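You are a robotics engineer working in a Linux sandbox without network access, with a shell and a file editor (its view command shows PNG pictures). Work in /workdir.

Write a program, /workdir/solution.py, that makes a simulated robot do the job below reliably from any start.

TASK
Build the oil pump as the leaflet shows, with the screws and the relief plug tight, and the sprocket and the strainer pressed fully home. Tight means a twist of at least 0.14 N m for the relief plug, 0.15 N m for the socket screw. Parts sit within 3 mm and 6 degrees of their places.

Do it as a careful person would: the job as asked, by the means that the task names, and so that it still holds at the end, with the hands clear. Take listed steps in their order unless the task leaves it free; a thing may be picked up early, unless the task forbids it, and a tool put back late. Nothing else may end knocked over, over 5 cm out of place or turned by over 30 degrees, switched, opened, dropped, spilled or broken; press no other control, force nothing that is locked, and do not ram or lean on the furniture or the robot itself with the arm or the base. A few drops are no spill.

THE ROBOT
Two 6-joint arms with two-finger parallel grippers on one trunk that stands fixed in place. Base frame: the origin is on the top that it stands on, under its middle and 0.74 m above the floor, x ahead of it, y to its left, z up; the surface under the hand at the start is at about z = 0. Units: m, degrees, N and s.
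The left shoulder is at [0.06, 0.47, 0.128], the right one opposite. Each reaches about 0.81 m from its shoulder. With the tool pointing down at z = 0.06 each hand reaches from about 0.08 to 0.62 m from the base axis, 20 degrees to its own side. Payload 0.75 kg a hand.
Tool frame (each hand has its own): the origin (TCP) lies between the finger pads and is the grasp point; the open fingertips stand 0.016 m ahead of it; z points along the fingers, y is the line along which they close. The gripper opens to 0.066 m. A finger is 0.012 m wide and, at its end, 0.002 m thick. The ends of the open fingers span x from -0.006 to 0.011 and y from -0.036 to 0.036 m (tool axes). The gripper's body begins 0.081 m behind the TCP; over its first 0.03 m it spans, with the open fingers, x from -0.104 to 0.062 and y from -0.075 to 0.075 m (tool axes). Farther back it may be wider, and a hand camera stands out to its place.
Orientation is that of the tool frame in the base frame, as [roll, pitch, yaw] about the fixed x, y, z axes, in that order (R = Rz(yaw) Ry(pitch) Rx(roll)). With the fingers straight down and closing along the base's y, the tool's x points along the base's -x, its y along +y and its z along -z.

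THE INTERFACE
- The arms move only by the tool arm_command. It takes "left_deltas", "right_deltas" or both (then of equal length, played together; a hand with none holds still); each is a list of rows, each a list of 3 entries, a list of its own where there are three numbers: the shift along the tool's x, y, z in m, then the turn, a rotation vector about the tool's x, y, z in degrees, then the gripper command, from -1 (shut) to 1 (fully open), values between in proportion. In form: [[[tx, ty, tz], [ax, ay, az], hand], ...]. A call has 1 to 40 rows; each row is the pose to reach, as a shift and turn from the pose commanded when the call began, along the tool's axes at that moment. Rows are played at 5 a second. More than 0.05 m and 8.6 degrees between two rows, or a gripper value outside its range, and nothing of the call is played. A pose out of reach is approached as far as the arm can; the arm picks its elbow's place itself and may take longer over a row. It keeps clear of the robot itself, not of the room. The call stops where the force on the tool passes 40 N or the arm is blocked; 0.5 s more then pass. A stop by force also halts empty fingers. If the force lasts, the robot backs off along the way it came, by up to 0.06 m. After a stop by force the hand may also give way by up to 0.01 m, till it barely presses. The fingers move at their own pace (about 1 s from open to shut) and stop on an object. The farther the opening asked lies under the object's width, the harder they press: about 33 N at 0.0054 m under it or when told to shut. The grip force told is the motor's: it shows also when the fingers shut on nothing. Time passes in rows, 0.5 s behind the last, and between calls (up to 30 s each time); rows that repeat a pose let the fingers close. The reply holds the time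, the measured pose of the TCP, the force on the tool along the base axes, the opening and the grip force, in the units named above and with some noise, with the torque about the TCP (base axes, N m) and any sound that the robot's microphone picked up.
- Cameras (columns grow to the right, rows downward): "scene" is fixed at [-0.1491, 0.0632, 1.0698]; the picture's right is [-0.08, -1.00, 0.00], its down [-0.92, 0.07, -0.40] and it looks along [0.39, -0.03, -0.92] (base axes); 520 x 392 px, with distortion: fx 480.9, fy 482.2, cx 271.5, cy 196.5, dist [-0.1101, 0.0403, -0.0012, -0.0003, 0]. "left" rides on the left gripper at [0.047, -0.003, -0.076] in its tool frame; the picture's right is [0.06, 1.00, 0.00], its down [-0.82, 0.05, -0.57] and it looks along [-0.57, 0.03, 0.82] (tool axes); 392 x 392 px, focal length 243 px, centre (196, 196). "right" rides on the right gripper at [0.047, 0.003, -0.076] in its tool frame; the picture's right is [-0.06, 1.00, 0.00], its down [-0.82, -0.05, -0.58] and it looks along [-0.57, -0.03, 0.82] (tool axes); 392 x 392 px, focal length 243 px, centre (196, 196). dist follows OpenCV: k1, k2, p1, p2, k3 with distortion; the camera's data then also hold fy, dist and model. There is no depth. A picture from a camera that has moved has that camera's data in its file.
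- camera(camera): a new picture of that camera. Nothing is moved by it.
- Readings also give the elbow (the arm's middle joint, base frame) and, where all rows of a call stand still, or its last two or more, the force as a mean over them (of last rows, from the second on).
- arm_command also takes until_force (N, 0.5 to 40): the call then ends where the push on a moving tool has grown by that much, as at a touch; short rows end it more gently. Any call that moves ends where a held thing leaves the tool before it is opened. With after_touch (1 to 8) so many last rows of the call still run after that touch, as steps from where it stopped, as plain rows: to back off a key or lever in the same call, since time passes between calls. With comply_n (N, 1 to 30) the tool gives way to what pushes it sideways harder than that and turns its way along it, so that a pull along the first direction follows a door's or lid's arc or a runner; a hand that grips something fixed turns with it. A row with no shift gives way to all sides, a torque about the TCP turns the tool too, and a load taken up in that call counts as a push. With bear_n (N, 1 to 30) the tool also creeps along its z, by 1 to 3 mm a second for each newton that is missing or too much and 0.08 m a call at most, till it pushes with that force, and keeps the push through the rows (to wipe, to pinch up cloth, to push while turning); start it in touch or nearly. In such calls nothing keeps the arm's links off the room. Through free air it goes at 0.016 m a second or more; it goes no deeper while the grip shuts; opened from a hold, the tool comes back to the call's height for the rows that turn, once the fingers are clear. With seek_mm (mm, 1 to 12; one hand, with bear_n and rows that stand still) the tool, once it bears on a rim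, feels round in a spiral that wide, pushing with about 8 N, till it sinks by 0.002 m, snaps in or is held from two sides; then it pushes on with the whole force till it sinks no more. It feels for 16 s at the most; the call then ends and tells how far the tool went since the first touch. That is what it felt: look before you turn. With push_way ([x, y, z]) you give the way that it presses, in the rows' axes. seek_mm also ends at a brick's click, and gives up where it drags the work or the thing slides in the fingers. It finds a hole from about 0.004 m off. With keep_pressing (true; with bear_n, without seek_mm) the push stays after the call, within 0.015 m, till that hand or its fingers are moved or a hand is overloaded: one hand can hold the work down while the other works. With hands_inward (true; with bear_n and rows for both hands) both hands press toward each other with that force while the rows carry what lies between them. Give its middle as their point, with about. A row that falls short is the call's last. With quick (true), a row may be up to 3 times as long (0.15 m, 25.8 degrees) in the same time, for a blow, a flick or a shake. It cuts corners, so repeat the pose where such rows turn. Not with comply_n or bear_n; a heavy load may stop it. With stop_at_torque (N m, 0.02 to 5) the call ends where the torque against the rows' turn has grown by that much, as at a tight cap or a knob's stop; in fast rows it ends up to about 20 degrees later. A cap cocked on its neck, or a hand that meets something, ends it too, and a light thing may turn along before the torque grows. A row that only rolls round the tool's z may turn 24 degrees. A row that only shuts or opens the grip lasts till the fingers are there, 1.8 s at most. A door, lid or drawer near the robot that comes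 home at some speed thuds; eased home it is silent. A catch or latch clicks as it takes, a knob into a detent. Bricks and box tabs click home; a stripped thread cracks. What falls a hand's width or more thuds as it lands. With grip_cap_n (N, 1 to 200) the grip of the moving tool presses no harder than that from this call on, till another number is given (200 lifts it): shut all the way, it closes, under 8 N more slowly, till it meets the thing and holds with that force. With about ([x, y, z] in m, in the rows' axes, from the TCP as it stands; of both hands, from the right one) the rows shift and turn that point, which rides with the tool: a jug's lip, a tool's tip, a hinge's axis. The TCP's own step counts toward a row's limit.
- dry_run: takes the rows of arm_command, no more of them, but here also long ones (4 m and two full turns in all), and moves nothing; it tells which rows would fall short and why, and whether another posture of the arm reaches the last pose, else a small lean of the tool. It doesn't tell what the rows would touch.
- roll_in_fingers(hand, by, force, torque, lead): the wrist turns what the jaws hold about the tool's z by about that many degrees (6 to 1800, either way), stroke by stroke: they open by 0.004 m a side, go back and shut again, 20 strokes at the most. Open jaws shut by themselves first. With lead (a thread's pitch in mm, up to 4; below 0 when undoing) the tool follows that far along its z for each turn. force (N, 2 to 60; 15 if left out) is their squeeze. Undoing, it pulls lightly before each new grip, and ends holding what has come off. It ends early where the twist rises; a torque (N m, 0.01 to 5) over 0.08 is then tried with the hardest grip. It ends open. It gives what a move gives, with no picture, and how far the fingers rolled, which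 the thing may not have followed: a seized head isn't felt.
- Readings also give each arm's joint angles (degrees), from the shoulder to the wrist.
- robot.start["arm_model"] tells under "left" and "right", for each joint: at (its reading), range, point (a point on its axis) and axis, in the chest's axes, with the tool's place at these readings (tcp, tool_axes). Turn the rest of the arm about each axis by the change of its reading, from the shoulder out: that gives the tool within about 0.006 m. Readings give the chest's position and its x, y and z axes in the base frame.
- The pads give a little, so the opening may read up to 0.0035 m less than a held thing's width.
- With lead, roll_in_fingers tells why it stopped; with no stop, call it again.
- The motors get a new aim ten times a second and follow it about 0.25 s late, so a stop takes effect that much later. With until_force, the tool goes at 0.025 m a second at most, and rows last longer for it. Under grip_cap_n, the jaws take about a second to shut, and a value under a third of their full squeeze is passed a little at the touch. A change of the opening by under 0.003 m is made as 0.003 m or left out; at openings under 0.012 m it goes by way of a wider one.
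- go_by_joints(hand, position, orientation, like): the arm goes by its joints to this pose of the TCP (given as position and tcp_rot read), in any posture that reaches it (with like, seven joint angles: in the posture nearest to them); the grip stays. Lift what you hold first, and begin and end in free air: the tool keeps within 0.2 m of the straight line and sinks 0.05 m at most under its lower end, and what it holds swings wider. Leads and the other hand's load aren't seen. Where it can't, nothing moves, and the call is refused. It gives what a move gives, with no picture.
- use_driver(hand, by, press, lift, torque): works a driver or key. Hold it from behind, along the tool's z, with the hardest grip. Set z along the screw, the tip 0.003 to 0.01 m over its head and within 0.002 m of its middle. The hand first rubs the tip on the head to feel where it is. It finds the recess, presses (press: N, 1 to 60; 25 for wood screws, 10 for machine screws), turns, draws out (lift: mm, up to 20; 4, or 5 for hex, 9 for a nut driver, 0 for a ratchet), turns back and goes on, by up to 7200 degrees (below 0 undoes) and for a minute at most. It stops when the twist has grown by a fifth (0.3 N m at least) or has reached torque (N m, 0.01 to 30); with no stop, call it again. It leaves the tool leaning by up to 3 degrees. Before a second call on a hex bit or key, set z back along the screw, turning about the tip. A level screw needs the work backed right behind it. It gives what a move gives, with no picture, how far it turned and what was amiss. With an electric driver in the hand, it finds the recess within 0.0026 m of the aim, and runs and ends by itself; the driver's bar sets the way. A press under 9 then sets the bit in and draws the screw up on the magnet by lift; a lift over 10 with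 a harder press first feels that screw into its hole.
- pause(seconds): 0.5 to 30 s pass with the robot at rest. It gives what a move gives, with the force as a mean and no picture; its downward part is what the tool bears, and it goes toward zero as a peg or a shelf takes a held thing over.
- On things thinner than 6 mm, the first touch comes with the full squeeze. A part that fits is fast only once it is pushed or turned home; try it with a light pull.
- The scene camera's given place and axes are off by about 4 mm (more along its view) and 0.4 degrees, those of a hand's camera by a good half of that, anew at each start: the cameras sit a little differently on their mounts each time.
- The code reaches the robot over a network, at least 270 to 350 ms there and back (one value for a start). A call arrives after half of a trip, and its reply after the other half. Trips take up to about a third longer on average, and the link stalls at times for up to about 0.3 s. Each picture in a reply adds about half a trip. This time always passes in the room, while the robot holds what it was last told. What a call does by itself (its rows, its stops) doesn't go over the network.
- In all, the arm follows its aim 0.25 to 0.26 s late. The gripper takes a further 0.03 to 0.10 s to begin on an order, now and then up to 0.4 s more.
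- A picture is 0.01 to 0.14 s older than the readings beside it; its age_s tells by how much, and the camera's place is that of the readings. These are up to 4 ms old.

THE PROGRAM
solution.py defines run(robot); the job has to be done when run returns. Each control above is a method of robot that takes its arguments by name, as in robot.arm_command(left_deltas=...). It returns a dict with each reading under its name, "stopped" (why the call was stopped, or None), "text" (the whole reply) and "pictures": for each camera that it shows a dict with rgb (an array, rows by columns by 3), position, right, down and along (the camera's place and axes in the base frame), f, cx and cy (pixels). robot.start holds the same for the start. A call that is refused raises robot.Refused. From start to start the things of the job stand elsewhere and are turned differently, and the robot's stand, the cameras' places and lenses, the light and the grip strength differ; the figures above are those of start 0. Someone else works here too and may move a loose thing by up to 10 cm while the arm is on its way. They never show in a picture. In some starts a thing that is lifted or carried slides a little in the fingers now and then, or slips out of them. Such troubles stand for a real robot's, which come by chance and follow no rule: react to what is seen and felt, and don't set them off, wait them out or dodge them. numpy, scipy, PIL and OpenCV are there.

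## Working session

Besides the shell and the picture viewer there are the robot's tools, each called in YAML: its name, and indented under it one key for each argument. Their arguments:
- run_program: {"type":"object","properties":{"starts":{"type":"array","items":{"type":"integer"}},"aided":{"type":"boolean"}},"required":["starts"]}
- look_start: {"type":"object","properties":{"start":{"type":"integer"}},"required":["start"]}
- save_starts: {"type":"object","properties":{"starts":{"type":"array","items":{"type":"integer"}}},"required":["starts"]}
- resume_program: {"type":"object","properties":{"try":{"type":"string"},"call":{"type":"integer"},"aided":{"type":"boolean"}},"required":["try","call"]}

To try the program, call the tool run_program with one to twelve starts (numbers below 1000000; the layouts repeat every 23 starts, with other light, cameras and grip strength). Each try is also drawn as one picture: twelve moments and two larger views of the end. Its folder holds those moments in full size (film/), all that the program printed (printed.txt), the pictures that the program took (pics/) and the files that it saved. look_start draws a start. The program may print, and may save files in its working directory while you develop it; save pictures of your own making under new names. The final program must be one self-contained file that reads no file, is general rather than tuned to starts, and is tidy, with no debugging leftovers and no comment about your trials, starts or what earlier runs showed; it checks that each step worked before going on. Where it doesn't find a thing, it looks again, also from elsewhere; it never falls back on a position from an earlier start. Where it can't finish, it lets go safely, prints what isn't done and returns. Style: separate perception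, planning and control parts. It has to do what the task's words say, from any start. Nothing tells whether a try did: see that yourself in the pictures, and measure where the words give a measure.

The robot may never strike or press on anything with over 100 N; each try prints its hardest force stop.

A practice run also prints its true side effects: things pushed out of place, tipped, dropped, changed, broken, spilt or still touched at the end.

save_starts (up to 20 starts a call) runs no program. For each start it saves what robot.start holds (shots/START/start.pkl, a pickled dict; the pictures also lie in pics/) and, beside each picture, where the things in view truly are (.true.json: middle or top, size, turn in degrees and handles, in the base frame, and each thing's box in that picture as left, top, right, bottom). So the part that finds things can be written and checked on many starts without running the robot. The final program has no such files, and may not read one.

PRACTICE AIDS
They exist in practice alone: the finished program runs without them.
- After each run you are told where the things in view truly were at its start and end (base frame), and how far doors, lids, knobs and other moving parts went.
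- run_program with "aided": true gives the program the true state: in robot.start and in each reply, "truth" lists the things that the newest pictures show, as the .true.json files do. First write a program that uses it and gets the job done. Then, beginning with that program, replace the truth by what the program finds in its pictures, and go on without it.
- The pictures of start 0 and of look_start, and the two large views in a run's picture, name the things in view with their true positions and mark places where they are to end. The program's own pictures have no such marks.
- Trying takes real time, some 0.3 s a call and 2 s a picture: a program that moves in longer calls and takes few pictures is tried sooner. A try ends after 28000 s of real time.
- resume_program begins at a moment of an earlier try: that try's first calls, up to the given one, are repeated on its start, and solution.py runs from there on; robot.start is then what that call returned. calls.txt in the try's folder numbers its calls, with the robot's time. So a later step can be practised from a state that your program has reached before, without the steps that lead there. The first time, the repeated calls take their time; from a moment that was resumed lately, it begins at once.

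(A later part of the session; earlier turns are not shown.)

```bash
cd /workdir && cat src/45_fit.py src/55_bench.py src/57_overview.py
```

```text
class Thing:
    """A shape, where it is believed to be, and how well that is known (an information matrix of its pose)."""

    def __init__(self, name, shape, at=None, spread=None):
        self.name, self.shape = name, shape
        self.pose = np.eye(4) if at is None else at
        self.information = None if spread is None else information_of(spread)


def information_of(spread):
    return np.diag(1.0 / np.asarray(spread, float) ** 2)


def visible_edges(view, camera, things, blockers=()):
    """The edge samples of each thing, in its own frame, that this camera pose can see."""
    eye, found = camera[:3, 3], []
    for thing in things:
        local_eye = apply(inverse(thing.pose), eye)
        edges = thing.shape.edges_from(local_eye)
        points = apply(inverse(camera) @ thing.pose, edges[:, :3])
        faces_away = ((local_eye - edges[:, :3]) * edges[:, 6:9]).sum(1) < 0
        found.append(edges[view.is_free(view.project(points)) & (points[:, 2] > 20) & (faces_away | (edges[:, 11] == 0))])
    probes = np.vstack([apply(t.pose, e[:, :3] + 0.7 * e[:, 6:9] + 0.5 * UP) for t, e in zip(things, found)])
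    seen = np.ones(len(probes), bool)
    for thing in [*things, *blockers]:
        back = inverse(thing.pose)
        seen[seen] = ~thing.shape.hides(apply(back, eye), apply(back, probes[seen]))
    return [e[keep] for e, keep in zip(found, np.split(seen, np.cumsum([len(e) for e in found])[:-1]))]


class Fit:
    """Moves the camera, some things, or both, till their edges lie on those of the picture."""

    EDGE_NOISE = 0.8
    MIN_CONTRAST = 7.0

    def __init__(self, view, camera, things, camera_information=None, moving=(), blockers=()):
        self.view, self.camera, self.blockers = view, camera, blockers
        self.things = [Thing(t.name, t.shape, t.pose) for t in things]
        self.moving = [things.index(t) for t in moving]
        self.priors = [(t.pose, t.information) for t in moving]
        self.priors.append((camera, information_of([1e-4] * 6) if camera_information is None else camera_information))
        self.bloom = 0.0
        self.covariance, self.matched, self.expected = None, {}, {}

    def run(self, reaches, camera=None):
        """Searches within each reach in turn, from the believed camera pose or from the given one."""
        edges, self.camera = None, self.camera if camera is None else camera
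        for turn, reach in enumerate(reaches):
            if edges is None or turn == len(reaches) // 2:
                edges = visible_edges(self.view, self.camera, self.things, self.blockers)
            self.improve(edges, reach)
        return self

    def improve(self, edges, reach):
        size = 6 * len(self.priors) + 1
        rows, offsets, weights = [np.zeros((0, size))], [[]], [[]]
        for index, (thing, own) in enumerate(zip(self.things, edges)):
            self.expected[thing.name], self.matched[thing.name] = len(own), 0
            if not len(own):
                continue
            in_camera = inverse(self.camera) @ thing.pose
            pixels, normals = self.view.place_edges(own, in_camera)
            swell = own[:, 10] * (own[:, 9] == BRIGHT)
            offset, contrast = self.view.find_edges(own, pixels + normals * (self.bloom * swell)[:, None], normals, reach)
            seen = apply(in_camera, own[:, :3])
            pull = np.c_[normals, -(normals * seen[:, :2]).sum(1) / seen[:, 2]] * self.view.focal[0] / seen[:, 2:]
            pull, points = pull @ self.camera[:3, :3].T, apply(thing.pose, own[:, :3])
            J = np.zeros((len(own), size))
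            J[:, -7:-1] = -np.c_[pull, np.radians(np.cross(points - self.camera[:3, 3], pull))]
            J[:, -1] = swell
            if index in self.moving:
                k = 6 * self.moving.index(index)
                J[:, k:k + 6] = np.c_[pull, np.radians(np.cross(points - thing.pose[:3, 3], pull))]
            strong = contrast > self.MIN_CONTRAST
            self.matched[thing.name] = int((strong & (np.abs(offset) < 0.8)).sum())
            rows.append(J)
            offsets.append(offset)
            weights.append(strong * np.minimum(contrast / 30, 1))
        self.solve(np.vstack(rows), np.concatenate(offsets), np.concatenate(weights) / self.EDGE_NOISE ** 2, reach)

    def solve(self, J, offsets, weights, reach):
        poses = [self.things[i].pose for i in self.moving] + [self.camera]
        prior, pull = np.zeros((J.shape[1],) * 2), np.zeros(J.shape[1])
        for k, (now, (before, information)) in enumerate(zip(poses, self.priors)):
            block = slice(6 * k, 6 * k + 6)
            prior[block, block], pull[block] = information, information @ difference(before, now)
        prior[-1, -1] = 1 / 0.15 ** 2
        pull[-1] = -prior[-1, -1] * self.bloom
        step = np.zeros(J.shape[1])
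        for scale in (1.0, 0.5, 0.3, 0.25):
            w = weights / (1 + ((offsets - J @ step) / max(scale * reach, 0.45)) ** 2)
            H = prior + J.T @ (J * w[:, None])
            step = np.linalg.solve(H, pull + J.T @ (w * offsets))
        for k, index in enumerate(self.moving):
            self.things[index].pose = nudged(poses[k], step[6 * k:6 * k + 6])
        self.camera, self.bloom = nudged(self.camera, step[-7:-1]), self.bloom + step[-1]
        self.covariance = np.linalg.inv(H)

    def share(self, *things):
        """Which part of the edges that should show was found, of the given things or of all."""
        names = [t.name for t in things or self.things]
        return sum(self.matched[n] for n in names) / max(sum(self.expected[n] for n in names), 1)

    def count(self):
        return sum(self.matched.values())

    def pose_of(self, thing):
        return next(t.pose for t in self.things if t.name == thing.name)

    def covariance_of(self, thing):
        k = 6 * [self.things[i].name for i in self.moving].index(thing.name)
        return self.covariance[k:k + 6, k:k + 6]


class Evidence:
    """The blurred slopes of a picture, for scoring many placements of edges at once."""

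    def __init__(self, view, blur):
        soft = cv2.GaussianBlur(view.rgb, (0, 0), blur)
        channels = np.concatenate([soft @ view.MIX.T.astype(np.float32), soft.mean(2, keepdims=True)], axis=2)
        slopes = np.stack(np.gradient(channels, axis=(1, 0)), -1) * view.free[..., None, None] * (blur / 12)
        slopes[[0, -1]] = slopes[:, [0, -1]] = 0
        self.view, self.slopes = view, slopes.reshape(-1, 2)

    def score(self, edges, points, tangents, outwards):
        """How well each placement shows; points are placements by samples by 3, all in the camera's frame."""
        view = self.view
        x, y, z = np.moveaxis(points.astype(np.float32), -1, 0)
        x, y = x / np.maximum(z, 1), y / np.maximum(z, 1)
        column = np.int32((x * float(view.focal[0]) + float(view.centre[0] + 0.5)).clip(0, view.width - 1))
        row = np.int32((y * float(view.focal[1]) + float(view.centre[1] + 0.5)).clip(0, view.height - 1))
        slope = self.slopes[(row * view.width + column) * 6 + edges[:, 9].astype(np.int32)]
        (tx, ty, tz), (ox, oy, oz) = np.float32(tangents.T), np.float32(outwards.T)
        nx, ny = ty - y * tz, x * tz - tx
        drop = (slope[..., 0] * nx + slope[..., 1] * ny) / np.hypot(nx, ny).clip(1e-6)
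        drop *= -np.sign(nx * (ox - x * oz) + ny * (oy - y * oz))
        drop = np.where(edges[:, 10] == 0, np.abs(drop), drop * np.float32(edges[:, 10]))
        return np.tanh(np.maximum(drop, 0)).mean(-1)


def best_apart(candidates, scores, distance, count):
    """Indices of the best candidates that differ from each other by more than the distance."""
    scores, chosen = scores.astype(float), []
    while len(chosen) < count and np.isfinite(scores).any():
        chosen.append(int(scores.argmax()))
        scores[np.abs(candidates - candidates[chosen[-1]]).max(1) <= distance] = -np.inf
    return chosen


def some_of(rows, count):
    return rows[np.linspace(0, len(rows) - 1, min(count, len(rows))).astype(int)]


def edges_in(frame, edges):
    """Edge samples in another frame."""
    return np.c_[apply(frame, edges[:, :3]), edges[:, 3:6] @ frame[:3, :3].T, edges[:, 6:9] @ frame[:3, :3].T, edges[:, 9:]]


def likely_turns(view, camera, things, span, count):
    """Camera poses, turned by up to span from the given one, from which the things' edges show best."""
    seen = zip(things, visible_edges(view, camera, things))
    edges = some_of(np.vstack([edges_in(inverse(camera) @ t.pose, e) for t, e in seen]), 200)
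    if len(edges) < 30:
        return []
    pan, roll = np.arange(-span, span + 0.1, 0.7), np.arange(-0.7 * span, 0.7 * span + 0.1, 1.4)
    turns = np.array([(a, b, c) for a in pan for b in pan for c in roll])
    matrices = np.array([rotation(t) for t in turns])
    scores = Evidence(view, 2.5).score(edges, edges[:, :3] @ matrices, edges[:, 3:6], edges[:, 6:9])
    return [camera @ pose(R=matrices[i]) for i in best_apart(turns, scores, 1.5, count)]


def spot(view, camera, shape, area, span, blockers=(), count=5):
    """Where a shape may stand on the bench: (share of its edges found, pose) for the likeliest places, best first.

    The area is its lowest and its highest x and y; the shape is tried in turns over the span, around zero.
    """
    back, radius = inverse(camera), np.linalg.norm(shape.corners()[:, :2], axis=1).max()
    pixel = np.linalg.norm(camera[:3, 3] - (*np.mean(area, axis=0), 0)) / view.focal[0]
    grain = max(1.3 * pixel, 1.5, 0.65 * np.sqrt(radius))
    places = np.stack(np.meshgrid(*(np.arange(a, b, grain) for a, b in zip(*area)), [0.0]), -1).reshape(-1, 3)
    places = places[cv2.dilate(view.free, np.ones((41, 41)))[tuple(np.int32(
        view.project(apply(back, places)).clip(0, (view.width - 1, view.height - 1))).T[::-1])] > 0]
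    for thing in blockers:
        places = places[~thing.shape.hides(apply(inverse(thing.pose), camera[:3, 3]), apply(inverse(thing.pose), places + UP))]
    if not len(places):
        return []
    step = np.degrees(1.8 * grain / radius)
    turns = (np.arange(int(span / step) + 1) + 0.5) * span / (int(span / step) + 1) - span / 2
    evidence, scores = Evidence(view, max(0.8, 0.55 * grain / pixel)), []
    for turn in turns:
        eye = apply(inverse(flat_pose(*places.mean(0), turn)), camera[:3, 3])
        edges = shape.edges_from(eye)
        edges = some_of(edges[~shape.hides(eye, edges[:, :3] + 0.7 * edges[:, 6:9] + 0.5 * UP)], 64)
        edges = edges_in(pose(R=back[:3, :3]) @ flat_pose(0, 0, 0, turn), edges)
        scores.append(np.concatenate([evidence.score(edges, chunk[:, None] + edges[:, :3], edges[:, 3:6], edges[:, 6:9])
                                      for chunk in np.array_split(apply(back, places), len(places) // 2000 + 1)]))
    candidates = np.c_[np.tile(places[:, :2], (len(turns), 1)), np.repeat(turns, len(places))]
    found = []
    for x, y, turn in candidates[best_apart(candidates / (grain, grain, step), np.concatenate(scores), 2.5, count)]:
        thing = Thing("sought", shape, flat_pose(x, y, 0, turn), (grain, grain, 0.2, 0.1, 0.1, step))
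        fit = Fit(view, camera, [thing], None, [thing], blockers).run((max(3, 1.5 * grain / pixel), 3, 2, 2))
        found.append((fit.count() / max(fit.expected["sought"], 0.5 * len(shape.samples)), fit.pose_of(thing)))
    return sorted(found, key=lambda item: -item[0])


class Bench:
    """What is believed about the things on the bench."""

    def __init__(self, trunk):
        self.body = Thing("body", body_shape())
        self.trays = {"left": Thing("left tray", tray_shape(55)), "right": Thing("right tray", tray_shape(56))}
        self.key, self.leaflet, self.trunk = Thing("hex key", key_shape()), Thing("leaflet", leaflet_shape()), trunk
        self.parts, self.fitted, self.in_hand = list_parts(), [], []

    def part(self, name):
        return next(p for p in self.parts if p.name == name)

    def seat_parts(self):
        """Puts the parts that come in the trays into their seats."""
        self.key.pose = self.trays["right"].pose @ flat_pose(52, -38)
        for part in self.parts:
            if part.seat:
                part.pose = self.trays[part.seat[0]].pose @ flat_pose(*part.seat[1:])

    def standing(self):
        return [p for p in self.parts if p.pose is not None and p not in self.in_hand]

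    def landmarks(self):
        """The things whose places are known well."""
        sides = [side for side, tray in self.trays.items() if tray.information is None]
        seated = [p for p in self.standing() if p in self.fitted or (p.seat and p.seat[0] in sides)]
        return [self.body] + [self.trays[side] for side in sides] + seated

    def loose(self):
        return [p for p in self.parts if not p.seat and p not in self.fitted + self.in_hand]

    def fixtures(self):
        return [self.body, *self.trays.values(), self.key, self.leaflet, self.trunk]

    def obstacles(self):
        return self.fixtures() + self.standing()

    def place_of(self, part, height, turn=0.0):
        return self.body.pose @ flat_pose(*part.place, height, turn)

    def fitting_turn(self, part):
        """A turn against the body in which the part fits: the idler gear has to mesh with the drive gear."""
        if part.name == "idler gear":
            return 20 - yaw_of(inverse(self.body.pose) @ self.part("drive gear").pose)
        return 0.0


class Overview:
    """The fixed camera. Its pictures are laid over each other, so that the dark arms drop out as they move."""

    WORKSPACE = np.array([(-100, -550), (600, 680)])

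    def __init__(self, robot, bench):
        self.robot, self.bench = robot, bench
        self.picture = robot.start["pictures"]["scene"]

    def shoot(self, afresh=False):
        picture = self.robot.camera(camera="scene")["pictures"]["scene"]
        old, new = (np.asarray(p["rgb"], np.float32) for p in (self.picture, picture))
        hidden = (old.max(axis=2) > new.max(axis=2) + 12) & (not afresh)
        self.picture = {**picture, "rgb": np.where(hidden[..., None], old, new)}

    def find_fixtures(self):
        """Places the body, the trays and the leaflet; gives the share of the edges found of the one that shows worst."""
        view, bench, found, shares = View(self.picture), self.bench, [], []

        def find(thing, area):
            share, thing.pose = (spot(view, view.told_pose, thing.shape, area, 90, found) or [(0.0, thing.pose)])[0]
            found.append(thing)
            shares.append(share)

        find(bench.body, ((50, -250), (480, 350)))
        middle = bench.body.pose[:2, 3]
        for side, area in (("left", ((-200, 120), (200, 400))), ("right", ((-200, -400), (200, -120)))):
            find(bench.trays[side], middle + area)
            bench.trays[side].information = information_of([2.5, 2.5, 0.05, 0.02, 0.02, 0.8])
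        find(bench.leaflet, middle + ((50, -350), (350, 350)))
        log("fixtures", np.array(shares))  #DEV
        bench.seat_parts()
        return min(shares)

    def places_of(self, part):
        """Where a part may be lying: (share of its edges found, pose), best first."""
        view = View(self.picture)
        return spot(view, view.told_pose, part.shape, self.WORKSPACE, part.symmetry, self.bench.fixtures())
```

```bash
cd /workdir && cat src/60_chain.py src/62_calibration.py src/65_arm.py src/67_eye.py
```

```text
# ---------------------------------------------------------------------------------------------------------
# Control: the arm's kinematics, and what the cameras teach about its errors
# ---------------------------------------------------------------------------------------------------------

class Chain:
    """The six joints of one arm, from the model that the robot tells."""

    JOINTS = [0, 1, 3, 4, 5, 6]

    def __init__(self, model, chest):
        self.at = np.array(model["at"], float)[self.JOINTS]
        self.limits = np.array(model["range"], float)[self.JOINTS]
        self.points = apply(chest, np.array(model["point"])[self.JOINTS] * 1000)
        self.axes = unit(np.array(model["axis"], float)[self.JOINTS]) @ chest[:3, :3].T
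        self.tool = chest @ pose(np.array(model["tcp"]) * 1000, nearest_rotation(np.array(model["tool_axes"]).T))
        self.clockwise = np.eye(6)[5] * np.sign(self.axes[5] @ self.tool[:3, 2])

    def place(self, joints):
        """The tool's pose, and a point and the axis of each joint."""
        T, points, axes = np.eye(4), [], []
        for point, axis, turn in zip(self.points, self.axes, joints - self.at):
            points.append(apply(T, point))
            axes.append(T[:3, :3] @ axis)
            R = rotation(axis * turn)
            T = T @ pose(point - R @ point, R)
        return T @ self.tool, np.array(points), np.array(axes)

    def jacobian(self, joints):
        tool, points, axes = self.place(joints)
        return np.vstack([np.radians(np.cross(axes, tool[:3, 3] - points)).T, axes.T])

    def solve(self, target, joints):
        """Joint angles near the given ones for a tool pose, or None if it is out of reach."""
        for _ in range(40):
            miss = difference(target, self.place(joints)[0])
            if np.abs(miss).max() < 0.002:
                return joints
            J = self.jacobian(joints)
            step = np.linalg.solve(J.T @ J + 1e-4 * np.eye(6), J.T @ miss)
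            joints = joints + step * min(1.0, 20 / np.abs(step).max())
        return None

    def reach(self, target):
        """Joint angles with the elbow up for a tool pose, or None if it is too far or near a joint's limit."""
        wrist = apply(target @ inverse(self.tool), self.points[4]) - self.points[1]
        span = np.linalg.norm(self.points[2] - self.points[1]) + np.linalg.norm(self.points[4] - self.points[2])
        if np.linalg.norm(wrist) > 0.965 * span:
            return None
        bearing = np.degrees(np.arctan2(wrist[1], wrist[0]))
        joints = np.array([bearing * np.sign(self.axes[0, 2]), 0.0, 90.0, 0.0, 90.0, 0.0])
        seed = self.place(joints)[0]
        joints += self.clockwise * yaw_of(inverse(seed) @ target)
        joints = self.solve(target, joints)
        if joints is None:
            return None
        joints[5] = wrapped(joints[5])
        return joints if self.allows(joints) and abs(joints[3]) < 85 and joints[4] > 20 else None

    def allows(self, joints):
        return ((joints > self.limits[:, 0] + 5) & (joints < self.limits[:, 1] - 5)).all()

    def gravity_loads(self, joints):
        """The turning effect of the arm's own weight on each joint, in rough N m."""
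        tool, points, axes = self.place(joints)
        masses = ((1, (points[1] + points[2]) / 2, 0.8), (2, points[3], 0.7), (4, apply(tool, (-10, 0, -105)), 0.7))
        loads = np.zeros(6)
        for last, centre, mass in masses:
            loads[:last + 1] -= 0.0098 * mass * (np.cross(centre - points, UP) * axes).sum(1)[:last + 1]
        return loads


class Calibration:
    """A Kalman filter on how the tool's true pose differs from the one that the motors tell.

    Its states are joint offsets, gear errors, sag under the arm's weight, the places of the arm's foot and of
    the tool, link lengths, and last a local rest that fades as the hand moves away from its latest fix.
    """

    SPREAD = np.r_[[1.2] * 3, [3.0] * 3, [0.3] * 6, [0.12] * 2, 9, 9, 3, 0.5, 0.5, 1.2, [0.7] * 3, [0.15] * 3, [1.3] * 3]
    LOCAL = np.array([0.6, 0.6, 0.6, 0.15, 0.15, 0.15])
    PICTURE = np.array([0.1, 0.1, 0.1, 0.04, 0.04, 0.04])

    def __init__(self, chain):
        self.chain = chain
        self.states = np.zeros(len(self.SPREAD) + 6)
        self.covariance = np.diag(np.r_[self.SPREAD, self.LOCAL] ** 2)
        self.last_fix = np.eye(4)

    def linearised(self, joints):
        """The tool's pose with the joint offsets alone, each state's effect on it, and the local rest's share."""
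        joints = joints + self.states[:6]
        tool, points, axes = self.chain.place(joints)
        J = self.chain.jacobian(joints)
        links = np.c_[[unit(points[2] - points[1]), unit(points[4] - points[2]), axes[1]], np.zeros((3, 3))].T
        effects = np.c_[J, J * np.radians(joints), (J * self.chain.gravity_loads(joints))[:, 1:3],
                        lever(tool[:3, 3] - points[0]), np.kron(np.eye(2), tool[:3, :3]), links, np.eye(6)]
        away = difference(tool, self.last_fix) / np.repeat([120.0, 60.0], 3)
        return tool, effects, np.exp(-0.5 * away @ away)

    def faded(self, share):
        keep = np.r_[np.ones(len(self.SPREAD)), [share] * 6]
        fresh = np.r_[np.zeros(len(self.SPREAD)), self.LOCAL ** 2 * (1.01 - share ** 2)]
        return self.states * keep, self.covariance * np.outer(keep, keep) + np.diag(fresh)

    def predict(self, joints):
        """The true pose of the tool at these joint readings, and its covariance."""
        tool, effects, share = self.linearised(joints)
        states, covariance = self.faded(share)
        return nudged(tool, effects[:, 6:] @ states[6:]), effects @ covariance @ effects.T + np.diag(self.PICTURE ** 2)

    def learn(self, joints, seen, seen_covariance):
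        """Takes in a pose that a picture has refined from the predicted one."""
        expected, expected_covariance = self.predict(joints)
        self.last_fix, effects, share = self.linearised(joints)
        states, covariance = self.faded(share)
        gain = covariance @ effects.T @ np.linalg.inv(expected_covariance)
        self.states = states + gain @ difference(seen, expected)
        self.covariance = covariance - gain @ (expected_covariance - seen_covariance) @ gain.T

    def expect_change(self):
        """Loosens the local rest, as after a change of load."""
        self.covariance[-6:, -6:] += np.diag(self.LOCAL ** 2)

    def joints_for(self, target, near):
        """The joint readings at which the tool is truly at the target, or None if it is out of reach."""
        joints = self.chain.solve(target, near)
        for _ in range(3):
            if joints is None:
                return None
            miss = difference(target, self.predict(joints)[0])
            joints = self.chain.solve(nudged(self.chain.place(joints)[0], miss), joints)
        return joints


class Trouble(Exception):
    """A step has gone wrong in a way that another try may mend."""


class Moved(Trouble):
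    """A part is not where it was believed to be."""


class Friction:
    """Learns how far each joint's aim has to lead it: for its sag, and for a dry friction that grows with its load."""

    def __init__(self):
        self.states = np.array([[0.0] * 6, [0, -0.165, -0.15, -0.55, -0.45, 0],
                                [0.11, 0.14, 0.12, 0.13, 0.17, 0.12], [0, 0.105, 0.1, 0.3, 0.3, 0]]).T
        self.covariance = np.tile(np.diag([0.06, 0.03, 0.08, 0.025]) ** 2, (6, 1, 1))

    @staticmethod
    def causes(loads, ways):
        return np.c_[np.ones(6), loads, ways * np.ones(6), ways * np.abs(loads)]

    def lead(self, loads, ways):
        return (self.states * self.causes(loads, ways)).sum(1)

    def expect_change(self, spread):
        self.covariance[:, 0, 0] += spread ** 2

    def learn(self, lead, loads, moved):
        """A joint that has come to rest in free air trails its aim by all of these."""
        self.expect_change(0.015)
        causes = self.causes(loads, np.sign(moved))
        for joint in np.flatnonzero(np.abs(moved) > 0.6):
            h, P = causes[joint], self.covariance[joint]
            miss = lead[joint] - h @ self.states[joint]
            variance = h @ P @ h + max(0.17, abs(miss) / 2) ** 2
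            self.states[joint] += P @ h * miss / variance
            self.covariance[joint] = P - np.outer(P @ h, h @ P) / variance


class Arm:
    """Moves one arm to true poses, against the friction and the softness of its joints."""

    FULL_OPENING = 66.0
    SHOULDER = 1
    SCATTER = np.array([0.1, 0.1, 0.12, 0.1, 0.1, 0.1])
    STIFFNESS = np.radians([70, 245, 280, 62, 110, 10])

    def __init__(self, robot, side):
        self.robot, self.side, start = robot, side, robot.start
        chest = pose(np.array(start["chest position"]) * 1000, nearest_rotation(np.array(start["chest axes"]).T))
        self.chain = Chain(start["arm_model"][side], chest)
        self.calibration, self.friction = Calibration(self.chain), Friction()
        self.sounds = []
        self.note(start)
        self.aim, self.asked_opening = self.joints, self.FULL_OPENING

    def note(self, reply):
        """Takes in the readings of a reply; the reading of the tool's pose sharpens those of the joints."""
        def reading(name):
            return np.array(reply[f"{self.side}_{name}"], float)

        self.read = pose(reading("position") * 1000, from_angles(*reading("tcp_rot")))
        joints = reading("joint angles")[Chain.JOINTS]
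        J, miss = self.chain.jacobian(joints), difference(self.read, self.chain.place(joints)[0])
        self.joints = joints + np.linalg.solve(J.T @ J + 0.5 * np.eye(6), J.T @ miss)
        self.opening, self.force = float(reading("opening")) * 1000, reading("ft_force")
        self.sounds.append(str(reply.get("heard", "")))
        self.twist, self.reply = -reading("torque") @ self.read[:3, 2], reply

    def has_heard(self, sound):
        return any(sound in heard for heard in self.sounds)

    def tool(self):
        return self.calibration.predict(self.joints)[0]

    def aim_for(self, joints, ways=0):
        return joints + self.friction.lead(self.chain.gravity_loads(joints), ways)

    def relax(self):
        """Sets the aim to where the joints are, so that the arm pushes on nothing."""
        self.aim = self.aim_for(self.joints)
        T = self.chain.place(self.aim)[0]
        self.note(self.robot.go_by_joints(hand=self.side, position=(T[:3, 3] / 1000).tolist(),
                                          orientation=to_angles(T[:3, :3]).tolist(),
                                          like=np.insert(self.aim, 2, 0.0).tolist()))

    def command(self, steps, **options):
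        """Plays rows, given as poses from the commanded one; a call that is cut short leaves the arm relaxed."""
        grip = 2 * self.asked_opening / self.FULL_OPENING - 1
        rows = [[(shift / 1000).tolist(), turn.tolist(), grip] for shift, turn in steps]
        self.note(self.robot.arm_command(**{self.side + "_deltas": rows}, **options))
        self.stop = self.reply["stopped"]
        if not self.stop and "bear_n" not in options and np.abs(self.aim - self.joints).max() > 8:
            self.stop = "it is far from its aim"
        dev_command(self, options)  #DEV
        if self.stop:
            self.relax()
        return not self.stop

    def play(self, aims, **options):
        """Commands these joint angles, one set to a row."""
        while aims:
            back, steps = inverse(self.chain.place(self.aim)[0]), []
            for aim in aims[:40]:
                step = back @ self.chain.place(aim)[0]
                if np.abs(aim - self.aim).sum() > 170 and np.linalg.norm(rotation_vector(step[:3, :3])) > 140:
                    break
                steps.append((step[:3, 3], rotation_vector(step[:3, :3])))
            self.aim, aims = aims[len(steps) - 1], aims[len(steps):]
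            if not self.command(steps, **options):
                raise Trouble(f"the {self.side} arm was stopped: {self.stop}")

    def rows_to(self, last, aim, stride):
        """Even steps from one aim to another, none longer than the stride or than a row may turn."""
        count = 1
        while True:
            aims = np.linspace(last, aim, count + 1)
            poses = [self.chain.place(a)[0] for a in aims]
            steps = np.array([difference(b, a) for a, b in zip(poses, poses[1:])]).reshape(-1, 2, 3)
            over = max((np.linalg.norm(steps, axis=2) / (stride, 7.5)).max(), np.abs(aims[1] - aims[0]).max() / 12)
            if over <= 1:
                return list(aims[1:])
            count = int(np.ceil(count * over))

    def follow(self, *legs, stride=40.0, free=True, extra=0.0):
        """Goes along legs, each a list of joint readings; it takes up the joints' slack first and rests after each."""
        aims, here = [self.aim], self.joints
        for leg in legs:
            for index, there in enumerate(leg):
                moved = there - here
                ways = np.clip(moved / 0.05, -1, 1)
                if index == 0 and np.abs(moved).max() > 1:
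                    aims += self.rows_to(aims[-1], self.aim_for(here, ways), 40.0)
                aims += self.rows_to(aims[-1], self.aim_for(there, ways) + ways * extra, stride)
                here = there
            aims += aims[-1:] * 2
        self.play(aims[1:] + [self.aim_for(here)])
        if free:
            self.friction.learn(aims[-1] - self.joints, self.chain.gravity_loads(self.joints), moved)

    def straight(self, start, end, near):
        """Joint readings along a straight line between true poses, or None if it leaves the arm's reach."""
        path = []
        for T in between(start, end, int(np.linalg.norm(end[:3, 3] - start[:3, 3]) / 25) + 1):
            near = self.calibration.joints_for(T, near)
            if near is None:
                return None
            path.append(near)
        return path

    def move(self, target, stride=12.0, free=True):
        """Goes straight to a true pose nearby."""
        path = self.straight(self.tool(), target, self.joints)
        if path is None:
            raise Trouble(f"the {self.side} arm can't reach")
        self.follow(path, stride=stride, free=free)

    def grip(self, opening, **options):
        self.asked_opening = min(opening, self.FULL_OPENING)
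        self.play([self.aim] * 2, **options)

    def dip_way(self, point):
        """How a point of the tool moves for each mm that the shoulder alone raises it, and the turn for that."""
        motion = lever(self.tool()[:3, :3] @ point)[:3] @ self.chain.jacobian(self.joints)[:, self.SHOULDER]
        return motion / motion[2], np.eye(6)[self.SHOULDER] / motion[2]

    def dip(self, point, depth):
        """Lowers a point of the tool by the shoulder alone, which leaves no sideways scatter."""
        self.follow([self.joints - depth * self.dip_way(point)[1]], stride=4.0, free=False)

    def correction(self, miss, point, tolerance):
        """The change of joints that best makes up for a miss at a point of the tool, moving few of them."""
        J = lever(self.tool()[:3, :3] @ point) @ self.chain.jacobian(self.joints) / tolerance[:, None]
        miss, options = miss / tolerance, []
        for used in list(itertools.product((0, 1), repeat=6))[1:]:
            change = np.linalg.lstsq(J * used, miss, rcond=None)[0] * used
            options.append((np.sum((J @ change - miss) ** 2) + 0.5 * np.sum((J * self.SCATTER * used) ** 2), change))
        return min(options, key=lambda option: option[0])[1]

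    def line_up(self, target, point, heights, sideways, turn=0.6, tries=8):
        """Brings a point of the tool to where a dip of the shoulder takes it to its place in the target pose.

        It ends between the two heights over that place, and gives the sideways miss that is left.
        """
        tolerance, extra = np.array([sideways, sideways, 0.8, 0.6, 0.6, turn]), np.zeros(6)
        for attempt in range(tries + 1):
            tool, way = self.tool(), self.dip_way(point)[0]
            miss = np.r_[apply(target, point) - apply(tool, point), difference(target, tool)[3:]]
            inside = heights[0] <= -miss[2] <= heights[1]
            miss[:3] += way * (-miss[2] if inside else np.mean(heights))
            near = np.hypot(*miss[:2]) < sideways * (1 + 0.5 * attempt / tries)
            if attempt == tries or (inside and near and (np.abs(miss[3:]) < 1.5 * tolerance[3:]).all()):
                log("    line_up", attempt, miss)  #DEV
                return np.hypot(*miss[:2])
            before, change = self.joints, self.correction(miss, point, tolerance)
            self.follow([before + change], free=False, extra=extra)
            short = np.abs(change) - (self.joints - before) * np.sign(change)
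            extra = np.where(change == 0, extra, (extra + 0.5 * short.clip(-0.25, 0.25)).clip(-0.3, 0.6))

    def press(self, target, force, point):
        """Goes on to a true pose with a push straight down; each joint is led by as much as it will give."""
        goal = self.calibration.joints_for(target, self.joints)
        J = lever(target[:3, :3] @ point)[:3] @ self.chain.jacobian(goal)
        give = np.degrees(J.T @ (-force * UP)) / 1000 / self.STIFFNESS
        aim = self.aim_for(goal, 0.5 * np.clip((goal - self.joints) / 0.3, -1, 1)) + give
        self.play(self.rows_to(self.aim, aim, 5.0) + [aim] * 3)
        dev_press(self, give)  #DEV

    def ease(self):
        """Takes a push back by degrees."""
        self.play(self.rows_to(self.aim, self.aim_for(self.joints), 10.0))

    def bear(self, force, seek=None, turns=(0.0, 0.0)):
        """Pushes straight down, feeling round for a hole or turning about the upright if asked; then relaxes."""
        down = -self.tool()[2, :3]
        options = {"bear_n": force, **({"seek_mm": seek} if seek else {})}
        if down[2] < 0.999:
            options["push_way"] = down.tolist()
        if self.command([(np.zeros(3), down * turn) for turn in turns], **options):
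            self.relax()

    def roll(self, angle, step=22.0, **options):
        """Turns the wrist alone, clockwise as seen from behind; tells whether it went all the way."""
        count = int(np.ceil(abs(angle) / step))
        self.aim = self.aim + angle * self.chain.clockwise
        turns = np.r_[np.arange(1, count + 1), count] / count * angle
        return self.command([(np.zeros(3), UP * turn) for turn in turns], **options)


class Eye:
    """The camera of one hand: finds its own place on the hand, the hand's place in the room, and things."""

    def __init__(self, robot, arm):
        self.robot, self.arm = robot, arm
        self.told_mount = inverse(arm.read) @ View(robot.start["pictures"][arm.side]).told_pose
        self.mount, self.mount_information = self.told_mount, information_of([2.5] * 3 + [0.25] * 3)

    def shoot(self):
        """A new picture, with the fingers masked."""
        view = View(self.robot.camera(camera=self.arm.side)["pictures"][self.arm.side])
        view.free = 1 - view.silhouette(fingers_shape(self.arm.opening), inverse(self.mount), 3)
        return view

    def camera(self):
        """The camera's believed pose and the covariance of that."""
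        tool, covariance = self.arm.calibration.predict(self.arm.joints)
        to_camera = lever(tool[:3, :3] @ self.mount[:3, 3])
        return tool @ self.mount, to_camera @ covariance @ to_camera.T

    def learn_mount(self):
        """Finds the camera's place from the outline of the empty fingers; tells whether that showed well."""
        view = self.shoot()
        view.free[:] = 1
        fingers = Thing("fingers", finger_edges(self.arm.opening))
        fit = Fit(view, self.mount, [fingers], self.mount_information).run((16, 10, 6, 4, 3, 2, 2))
        if fit.share() > 0.6:
            self.mount, self.mount_information = fit.camera, np.linalg.inv(fit.covariance[:6, :6])
        return fit.share() > 0.6

    def fix(self, view, things, moving=(), blockers=()):
        """Refines the camera's pose on things whose place is known; gives the fit, or None if they don't show."""
        camera, covariance = self.camera()
        spread = np.sqrt(np.diag(covariance))
        doubt = spread[3:].max() + spread[:3].max() / 3
        starts = [camera] + (likely_turns(view, camera, things, min(3 * doubt, 8), 3) if doubt > 1 else [])
        reaches = (9, 6, 4, 3, 2, 2) if doubt > 0.4 else (5, 3, 2, 2)
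        fits = [Fit(view, camera, things, np.linalg.inv(covariance), moving, blockers).run(reaches, c) for c in starts]
        fit = max(fits, key=Fit.count)
        if fit.share() < 0.45 or fit.count() < 30:
            return None
        tool = fit.camera @ inverse(self.mount)
        to_tool = lever(tool[:3, 3] - fit.camera[:3, 3])
        self.arm.calibration.learn(self.arm.joints, tool, to_tool @ fit.covariance[-7:-1, -7:-1] @ to_tool.T)
        return fit
```

```bash
cd /workdir && cat src/70_planner.py src/80_hand.py
```

```text
# ---------------------------------------------------------------------------------------------------------
# Planning: grasps and routes that keep clear of everything
# ---------------------------------------------------------------------------------------------------------

class Room:
    """The obstacles as convex solids in the base frame."""

    def __init__(self, things):
        self.planes, lows, highs = [], [], []
        for thing in things:
            for points, planes in thing.shape.solids:
                normals, points = planes[:, :3] @ thing.pose[:3, :3].T, apply(thing.pose, points)
                self.planes.append(np.c_[normals, planes[:, 3] - normals @ thing.pose[:3, 3]])
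                lows.append(points.min(0))
                highs.append(points.max(0))
        self.lows, self.highs = np.array(lows), np.array(highs)

    def gaps(self, points, margins, floor=0.0):
        """The gap to the bench and to each solid that is near, in multiples of the points' margins."""
        gaps, reach = [((points[:, 2] - floor) / margins).min()], 2 * margins[:, None]
        low, high = points - reach, points + reach
        for k in np.flatnonzero(((self.highs > low.min(0)) & (self.lows < high.max(0))).all(1)):
            near = ((self.highs[k] > low) & (self.lows[k] < high)).all(1)
            if near.any():
                planes = self.planes[k]
                gaps.append(((points[near] @ planes[:, :3].T + planes[:, 3]).max(1) / margins[near]).min())
        return np.array(gaps)


class Planner:
    """Chooses how one arm holds things and which way it goes."""

    PITCHES = (0, -14, 14, -24, 24, -33, 33)

    def __init__(self, arm, bench):
        self.arm, self.bench = arm, bench

    def room(self, *without):
        return Room([t for t in self.bench.obstacles() if t not in without])

    def beside_shoulder(self, radius, bearing, height):
        """An upright pose at a bearing from the shoulder, counted outward from straight ahead."""
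        shoulder = self.arm.chain.points[1]
        bearing *= np.sign(shoulder[1])
        return pose(shoulder * (1, 1, 0) + radius * heading(bearing) + UP * height, pointing_down(bearing))

    def joints_at(self, tool):
        """Joint readings for a true pose, or None if the arm doesn't get there with ease."""
        joints = self.arm.chain.reach(tool)
        joints = None if joints is None else self.arm.calibration.joints_for(tool, joints)
        return joints if joints is not None and self.arm.chain.allows(joints) else None

    def cost(self, room, tool, points, rise=45.0, margin=1.5):
        """How awkward it is to come down to this pose; infinite if it can't be done."""
        joints = self.arm.chain.reach(tool)
        if joints is None or abs(joints[5]) > 160 or self.arm.chain.reach(shifted(tool, UP * rise)) is None:
            return np.inf
        gaps = room.gaps(apply(tool, points), margin + 0.1 * (16 - points[:, 2]).clip(0, 110))
        if gaps.min() < 0.3:
            return np.inf
        stretch, bent = max(0, 55 - joints[2]) / 25, max(0, 45 - joints[4]) / 15
        return 4 * np.sum(np.maximum(0, 1.6 - gaps) ** 2) + stretch ** 2 + bent ** 2 + (joints[5] / 200) ** 4

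    def best(self, room, tools, opening):
        """The cost and the index of the least awkward of these poses."""
        points = gripper_points(opening)
        costs = [self.cost(room, tool, points) for tool in tools]
        return min(costs), int(np.argmin(costs))

    def grasp(self, part, opening):
        """The cost, the tool's pose on the part, and the part's turn against the body, for the best way to fit it."""
        room, bench, options = self.room(part), self.bench, []
        fitting, height = bench.fitting_turn(part), max(part.let_go, BODY_TOP + 2 - part.hold[2])
        for pitch in self.PITCHES:
            leaning = (abs(pitch) / 14) ** 2 * (4 if part.push else 1) + (pitch > 0)
            if options and leaning > min(o[0] for o in options):
                break
            axes = [pointing_down(yaw, pitch) for yaw in np.arange(90, 450, part.grasp_period or 15)]
            holds = [pose(part.hold - R @ FINGERTIP, R) for R in axes]
            points = gripper_points(opening)
            picks = np.array([self.cost(room, part.pose @ hold, points) for hold in holds])
            for index in np.argsort(picks)[:2 if part.period else 1]:
                if np.isfinite(picks[index]):
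                    turns = fitting + np.arange(0, 360, part.period or 15)
                    tools = [bench.place_of(part, height, turn) @ holds[index] for turn in turns]
                    cost, best = self.best(room, tools, part.width + 6)
                    options.append((leaning + picks[index] + cost, holds[index], turns[best]))
        return min(options, key=lambda option: option[0], default=(np.inf, None, None))

    def upright_over(self, point, opening, *without):
        """The cost and the pose of the least awkward way to have the fingertips straight down at a point."""
        tools = [pose(point + FINGERTIP, pointing_down(yaw)) for yaw in range(0, 360, 15)]
        cost, best = self.best(self.room(*without), tools, opening)
        return cost, tools[best]

    def stroke(self, part, point, opening):
        """The upright pose from which the wrist can turn farthest round a part, and how far that is."""
        chain, room, points = self.arm.chain, self.room(part), gripper_points(opening)
        middle = next((T for T in (pose(point + FINGERTIP, pointing_down(yaw)) for yaw in (0, 120)) if chain.reach(T) is not None), None)
        if middle is None:
            return None, 0
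        angles = np.arange(-165, 166, 5) - chain.reach(middle) @ chain.clockwise
        tools = [middle @ flat_pose(0, 0, 0, angle) for angle in angles]
        margins = 0.8 + 0.0003 * (16 - points[:, 2]).clip(0, 130) ** 2
        free = [room.gaps(apply(tool, points), margins).min() > 1 for tool in tools]
        log("    stroke", "".join(".#"[not f] for f in free))  #DEV
        runs = [list(run) for is_free, run in itertools.groupby(range(len(free)), free.__getitem__) if is_free]
        longest = max(runs, key=len, default=[0])
        return tools[longest[0]], angles[longest[-1]] - angles[longest[0]]

    def view(self, point, mount, distance, yaw):
        """A pose from which the camera shows a point from this distance, facing about the given way."""
        room, points, options = self.room(), gripper_points(Arm.FULL_OPENING), []
        for turn, pitch in itertools.product((0, 20, -20, 40, -40, 65, -65, 90, -90), (0, 12, -12, 24)):
            camera = pose(R=pointing_down(yaw + turn, pitch)) @ mount
            tool = pose(point - unit(camera[:3, :3] @ (0, -0.15, 1)) * distance - camera[:3, 3], pointing_down(yaw + turn, pitch))
            options.append((self.cost(room, tool, points, 10, 25) + (turn / 40) ** 2 + (pitch / 20) ** 2, tool))
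        cost, tool = min(options, key=lambda option: option[0])
        return tool if np.isfinite(cost) else None

    def column(self, tool, joints):
        """Heights and joint readings straight up from a true pose, as far as the arm reaches."""
        column = [(tool[2, 3], joints)]
        for height in np.arange(tool[2, 3] + 22, 300, 22):
            joints = self.arm.calibration.joints_for(shifted(tool, UP * (height - tool[2, 3])), joints)
            if joints is None or joints[2] < 28 or not self.arm.chain.allows(joints):
                break
            column.append((height, joints))
        return column

    def drawn_in(self, joints, radius, level):
        """The joint readings with the tool no farther out from the shoulder than the radius, and at least so high."""
        chain = self.arm.chain
        tool = chain.place(joints)[0]
        outward = (tool[:3, 3] - chain.points[1]) * (1, 1, 0)
        shift = unit(outward) * min(0, radius - np.linalg.norm(outward)) + UP * max(0, level - tool[2, 3])
        near = chain.solve(shifted(tool, shift), joints)
        return joints if near is None or not chain.allows(near) else near

    def route(self, goal, load):
        """Legs of joint readings to a true pose: up, across and down, with the points of a load in the tool's frame."""
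        arm, room, last, options = self.arm, self.room(), self.joints_at(goal), []
        if last is None:
            raise Trouble(f"the {arm.side} arm can't reach")
        points = np.vstack([gripper_points(arm.FULL_OPENING)[::3], load])
        columns = self.column(arm.tool(), arm.joints), self.column(goal, last)
        for level, radius in itertools.product((0, 110, 150, 190, 230, 280), (None, 400, 300)):
            rising, sinking = ([q for k, (z, q) in enumerate(column) if k == 0 or z < level + 11] for column in columns)
            across = [self.drawn_in(q[-1], radius, level) for q in (rising, sinking) if radius] + sinking[-1:]
            options.append((self.least_gap(room, rising[-1:] + across, points), [rising[1:], across, sinking[-2::-1]]))
            if options[-1][0] >= 1:
                break
        gap, legs = max(options, key=lambda option: option[0])
        log("    route", len(options), round(gap, 2))  #DEV
        if gap < 0.3:
            raise Trouble(f"the {arm.side} arm finds no free way")
        return [leg for leg in legs if leg]

    def least_gap(self, room, path, points):
        """The least gap on a way through the joints, in multiples of what is wanted."""
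        least, chain = np.inf, self.arm.chain
        margins = np.r_[np.where(points[:, 2] > -60, 16.0, 22.0), [55.0] * 5]
        for here, there in zip(path, path[1:]):
            for joints in np.linspace(here, there, int(np.abs((there - here) * (1, 1, 1, 0.4, 0.5, 0.3)).max() / 2.5) + 2):
                tool, pivots = self.arm.calibration.predict(joints)[0], chain.place(joints)[1]
                forearm = np.linspace(pivots[2], pivots[4], 5)
                least = min(least, room.gaps(np.vstack([apply(tool, points), forearm]), margins, 20).min())
        return least


# ---------------------------------------------------------------------------------------------------------
# Control: what one hand can do
# ---------------------------------------------------------------------------------------------------------

class Hand:
    """One arm with its camera, and the part that it holds."""

    SPARE_OPENING = 14.0

    def __init__(self, robot, side, bench):
        self.arm, self.bench, self.side = Arm(robot, side), bench, side
        self.eye, self.planner = Eye(robot, self.arm), Planner(self.arm, bench)
        self.held = None

    def look(self, *loose):
        """Finds where the hand truly is, and where the given things are."""
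        view, bench = self.eye.shoot(), self.bench
        blockers = [bench.key] + [p for p in bench.standing() if p not in loose and p not in bench.landmarks()]
        if self.held:
            blockers.append(Thing("held", self.held.shape, self.arm.tool() @ self.grasp))
        things = [t for t in bench.landmarks() if t not in loose] + list(loose)
        before = self.arm.tool()  #DEV
        fit = self.eye.fix(view, things, loose, blockers)
        dev_look(self, fit, before, things, loose)  #DEV
        return view, fit

    def travel(self, goal, opening=None):
        if opening:
            self.arm.asked_opening = min(opening, Arm.FULL_OPENING)
        load = apply(self.grasp, self.held.shape.corners()[::3]) if self.held else np.zeros((0, 3))
        self.arm.follow(*self.planner.route(goal, load))

    def rise(self, height, stride=12.0):
        self.arm.move(shifted(self.arm.tool(), UP * height), stride)

    def scan(self, part, around, reach):
        """Looks for a loose part near a place, and notes the others that show; tells whether it is there."""
        view, bench = self.look()[0], self.bench
        camera, area = self.eye.camera()[0], around[:2] + np.outer((-1, 1), (reach, reach))
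        seen = False
        for other in bench.loose():
            found = spot(view, camera, other.shape, area, other.symmetry, bench.fixtures(), 3)
            log("  scan", other.name, [round(s, 2) for s, _ in found], found[0][1][:2, 3] if found else "")  #DEV
            if found and found[0][0] > 0.55:
                other.pose = nearest_look_alike(found[0][1], other.pose, other.symmetry)
                seen |= other is part
        return seen

    def refine(self, part):
        """Looks again at a part that is about to be taken."""
        if part.seat:
            return self.look()
        part.information = information_of([4, 4, 0.2, 0.1, 0.1, 3])
        fit = self.look(part)[1]
        if fit is None or fit.share(part) < 0.4:
            raise Moved(f"the {part.name} doesn't show where it was")
        part.pose = fit.pose_of(part)

    def pick(self, part, hold):
        """Takes a part with the tool at the given pose in its frame, and lifts it clear."""
        arm, planned = self.arm, part.pose
        over = part.shape.corners()[:, 2].max() - part.hold[2]
        self.travel(shifted(part.pose @ hold, UP * (over + 40)), part.width + self.SPARE_OPENING)
        if part.seat:
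            self.look()
        elif not self.scan(part, part.pose[:3, 3], 110):
            raise Moved(f"the {part.name} doesn't show where it was")
        elif np.abs(difference(part.pose, planned)).max() > 12:
            return False
        arm.move(shifted(part.pose @ hold, UP * (over + 4)))
        self.refine(part)
        arm.line_up(shifted(part.pose @ hold, UP * over), FINGERTIP, (1, 7), 2.0, 2.0)
        arm.move(shifted(part.pose @ hold, UP * 0.3), 6.0)
        arm.line_up(part.pose @ hold, FINGERTIP, (-0.7, 0.9), 0.7, 1.0, 5)
        before = inverse(arm.tool()) @ part.pose  #DEV
        arm.grip(0, grip_cap_n=part.squeeze)
        log("  gripped", part.name, arm.opening, "moved", difference(inverse(arm.tool()) @ part.pose, before))  #DEV
        if not part.width - 4 < arm.opening < part.width + 4:
            raise Moved(f"the fingers missed the {part.name}")
        self.grasp = inverse(arm.tool()) @ part.pose
        self.grasp[1, 3] -= apply(self.grasp, part.hold)[1]
        self.held = part
        self.bench.in_hand.append(part)
        arm.relax()
        arm.friction.expect_change(0.1)
        arm.calibration.expect_change()
        arm.move(shifted(arm.tool(), UP * 16), 5.0, free=False)
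        self.rise(25)
        return True

    def check_grasp(self, view):
        """Refines the part's place in the fingers."""
        part = self.held
        thing = Thing(part.name, part.shape, self.grasp)
        to_hold = lever(self.grasp[:3, :3] @ part.hold)
        turn = 3.0 if part.period else 0.3
        thing.information = to_hold.T @ information_of([0.6, 0.15, 0.4, 0.5, 0.7, turn]) @ to_hold
        fit = Fit(view, self.eye.mount, [thing], None, [thing]).run((8, 6, 4, 3, 2, 2))
        dev_grasp(self, fit, thing)  #DEV
        if fit.share() > 0.45 and fit.count() > 12:
            self.grasp = fit.pose_of(thing)

    def depth_under(self, height):
        return height - apply(inverse(self.bench.body.pose), (self.arm.tool() @ self.grasp)[:3, 3])[2]

    def tool_for(self, height, turn):
        return self.bench.place_of(self.held, height, turn) @ inverse(self.grasp)

    def bring(self, turn):
        """Carries the part to just over its place."""
        part = self.held
        self.travel(self.tool_for(part.mouths[0] + 25, turn))
        self.check_grasp(self.look()[0])

    def enter(self, mouth, turn):
        """Brings the part's foot in at a mouth."""
        arm, part = self.arm, self.held
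        depth = min(2.2, mouth - part.let_go - 2.5)
        for attempt in range(4):
            arm.move(self.tool_for(mouth + 3, turn), 6.0, free=mouth == part.mouths[0] and not attempt)
            view = self.look()[0]
            if mouth == part.mouths[0]:
                self.check_grasp(view)
            foot = apply(self.grasp, (*part.hold[:2], 0))
            arm.line_up(self.tool_for(mouth, turn), foot, (1.2, 3.5), 0.35, 0.5 if part.period else 3.0)
            arm.dip(foot, 5.5 - self.depth_under(mouth))
            dev_depth(self, "dipped", mouth, turn)  #DEV
            if abs(self.depth_under(mouth) - 0.3) > 0.9 and self.depth_under(mouth) < depth:
                arm.dip(foot, 7.0 - self.depth_under(mouth))
                dev_depth(self, "dipped again", mouth, turn)  #DEV
            if self.depth_under(mouth) < depth:
                arm.bear(6, seek=3)
                dev_depth(self, "sought", mouth, turn)  #DEV
            if self.depth_under(mouth) >= depth:
                return
        raise Trouble(f"the {part.name} doesn't go in")

    def lower(self, turn):
        """Takes a part that has entered down to where it is let go."""
        arm, part = self.arm, self.held
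        target, foot = self.tool_for(part.let_go, turn), self.grasp[:3, 3]
        arm.move(target, 4.0, free=False)
        dev_depth(self, "lowered", part.let_go, turn)  #DEV
        for force in (4, 8, 13, 18, 22) if part.push else (4, 8):
            if self.depth_under(part.let_go) > (-0.3 if part.push else -1.5) or arm.has_heard("snap"):
                break
            arm.press(target, force, foot)
            dev_depth(self, f"pressed {force}", part.let_go, turn)  #DEV
        arm.ease()
        if self.depth_under(part.mouths[-1] - 3 if part.push else part.let_go + 4) < 0:
            raise Trouble(f"the {part.name} sticks")

    def press_home(self, part):
        """Presses a part down with the fingertips; gives how far above its home it stays."""
        arm, (opening, height) = self.arm, part.pressed_at
        point = self.bench.place_of(part, part.home + height)[:3, 3]
        cost, tool = self.planner.upright_over(point, opening, part)
        top = part.shape.corners()[:, 2].max()
        self.travel(shifted(tool, UP * (top - height + 30)))
        arm.grip(opening, grip_cap_n=200)
        self.look()
        arm.move(shifted(tool, UP * 9), 6.0)
        arm.line_up(shifted(tool, UP * 2), FINGERTIP, (4, 8), 0.6, 3.0, 5)
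        arm.sounds.clear()
        for force in [f for f in (6, 14, 22, 29) if f < part.push] + [part.push]:
            arm.press(tool, force, FINGERTIP)
            log("  tips", force, difference(arm.tool(), tool), "F", arm.force)  #DEV
            if arm.has_heard("snap"):
                break
        left = arm.tool()[2, 3] - tool[2, 3]
        arm.ease()
        arm.move(shifted(tool, UP * (top - height + 30)), 8.0)
        return left

    def wind_up(self, part, room):
        """Turns on in small steps till the part is well over tight; gives the twist that it has borne."""
        arm, twists, best = self.arm, [0.0], 0.0
        for _ in range(int(min(room, 80) / 4.5)):
            if best > part.tight + 0.09 or arm.opening < part.width - 4 or not arm.roll(4.5):
                break
            twists.append(arm.twist)
            best = max(best, np.mean(twists[-2:]))
        log("     wound", np.array(twists), "open", arm.opening)  #DEV
        arm.relax()
        return best

    def turn_down(self, part):
        """Runs a threaded part down with the fingers, stroke by stroke; gives the twist that it is tightened with."""
        arm, opening = self.arm, part.width * (1.16 if part.grasp_period else 1) + 4.5
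        start, span = self.planner.stroke(part, self.bench.place_of(part, part.home + part.turned_at)[:3, 3], opening)
        if part.grasp_period:
            ahead = (yaw_of(start @ pose(R=pointing_down(0))) + 90 - yaw_of(part.pose)) % part.grasp_period
            start, span = start @ flat_pose(0, 0, 0, ahead), (span - ahead) // part.grasp_period * part.grasp_period
        log("  turning", part.name, span)  #DEV

        def grip_pose():
            return pose(self.bench.place_of(part, max(height - 0.5, part.home) + part.turned_at)[:3, 3] + FINGERTIP, start[:3, :3])

        height, twists = part.pose[2, 3], []
        self.travel(shifted(grip_pose(), UP * 45), opening)
        self.look()
        arm.move(shifted(grip_pose(), UP * 12))
        self.look()
        arm.move(grip_pose(), 6.0)
        for _ in range(int(360 * ((height - part.home) / part.lead + 3) / span) + 4):
            arm.line_up(grip_pose(), FINGERTIP, (-0.5, 0.5), 0.5 if twists else 0.8, 3.0, 5)
            arm.grip(0, grip_cap_n=200)
            before, seated = arm.joints @ arm.chain.clockwise, max(twists, default=0) > 0.12
            if seated or not arm.roll(span, stop_at_torque=0.1):
                twists.append(self.wind_up(part, before + span - arm.joints @ arm.chain.clockwise))
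            turned = arm.joints @ arm.chain.clockwise - before
            height = max(height - turned / 360 * part.lead, part.home)
            log("  stroke", turned, "open", arm.opening, "twist", arm.twist, "z", height)  #DEV
            part.pose = self.bench.place_of(part, height, yaw_of(inverse(self.bench.body.pose) @ part.pose) - turned)
            arm.grip(opening)
            if max(twists, default=0) > part.tight + 0.06 or len(twists) > 4:
                break
            arm.roll(-turned)
            if twists:
                self.look()
        self.rise(45)
        return max(twists, default=0.0)

    def release(self, spare=7.0):
        arm, part = self.arm, self.held
        part.pose = arm.tool() @ self.grasp
        arm.grip(arm.opening + spare)
        self.held = None
        self.bench.in_hand.remove(part)
        arm.friction.expect_change(0.1)
        arm.calibration.expect_change()

    def withdraw(self, part):
        """Rises clear of a part that was let go."""
        self.arm.move(shifted(self.arm.tool(), UP * (part.shape.corners()[:, 2].max() - part.hold[2] + 30)), 8.0)

    def measure(self, part):
        """Finds the height and the turn of a part in its place."""
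        part.information = information_of([0.3, 0.3, 2.0, 0.3, 0.3, 4.0])
        fit = self.look(part)[1]
        if fit and fit.share(part) > 0.4:
            part.pose = flat_pose(*part.pose[:3, 3], yaw_of(fit.pose_of(part)))
```

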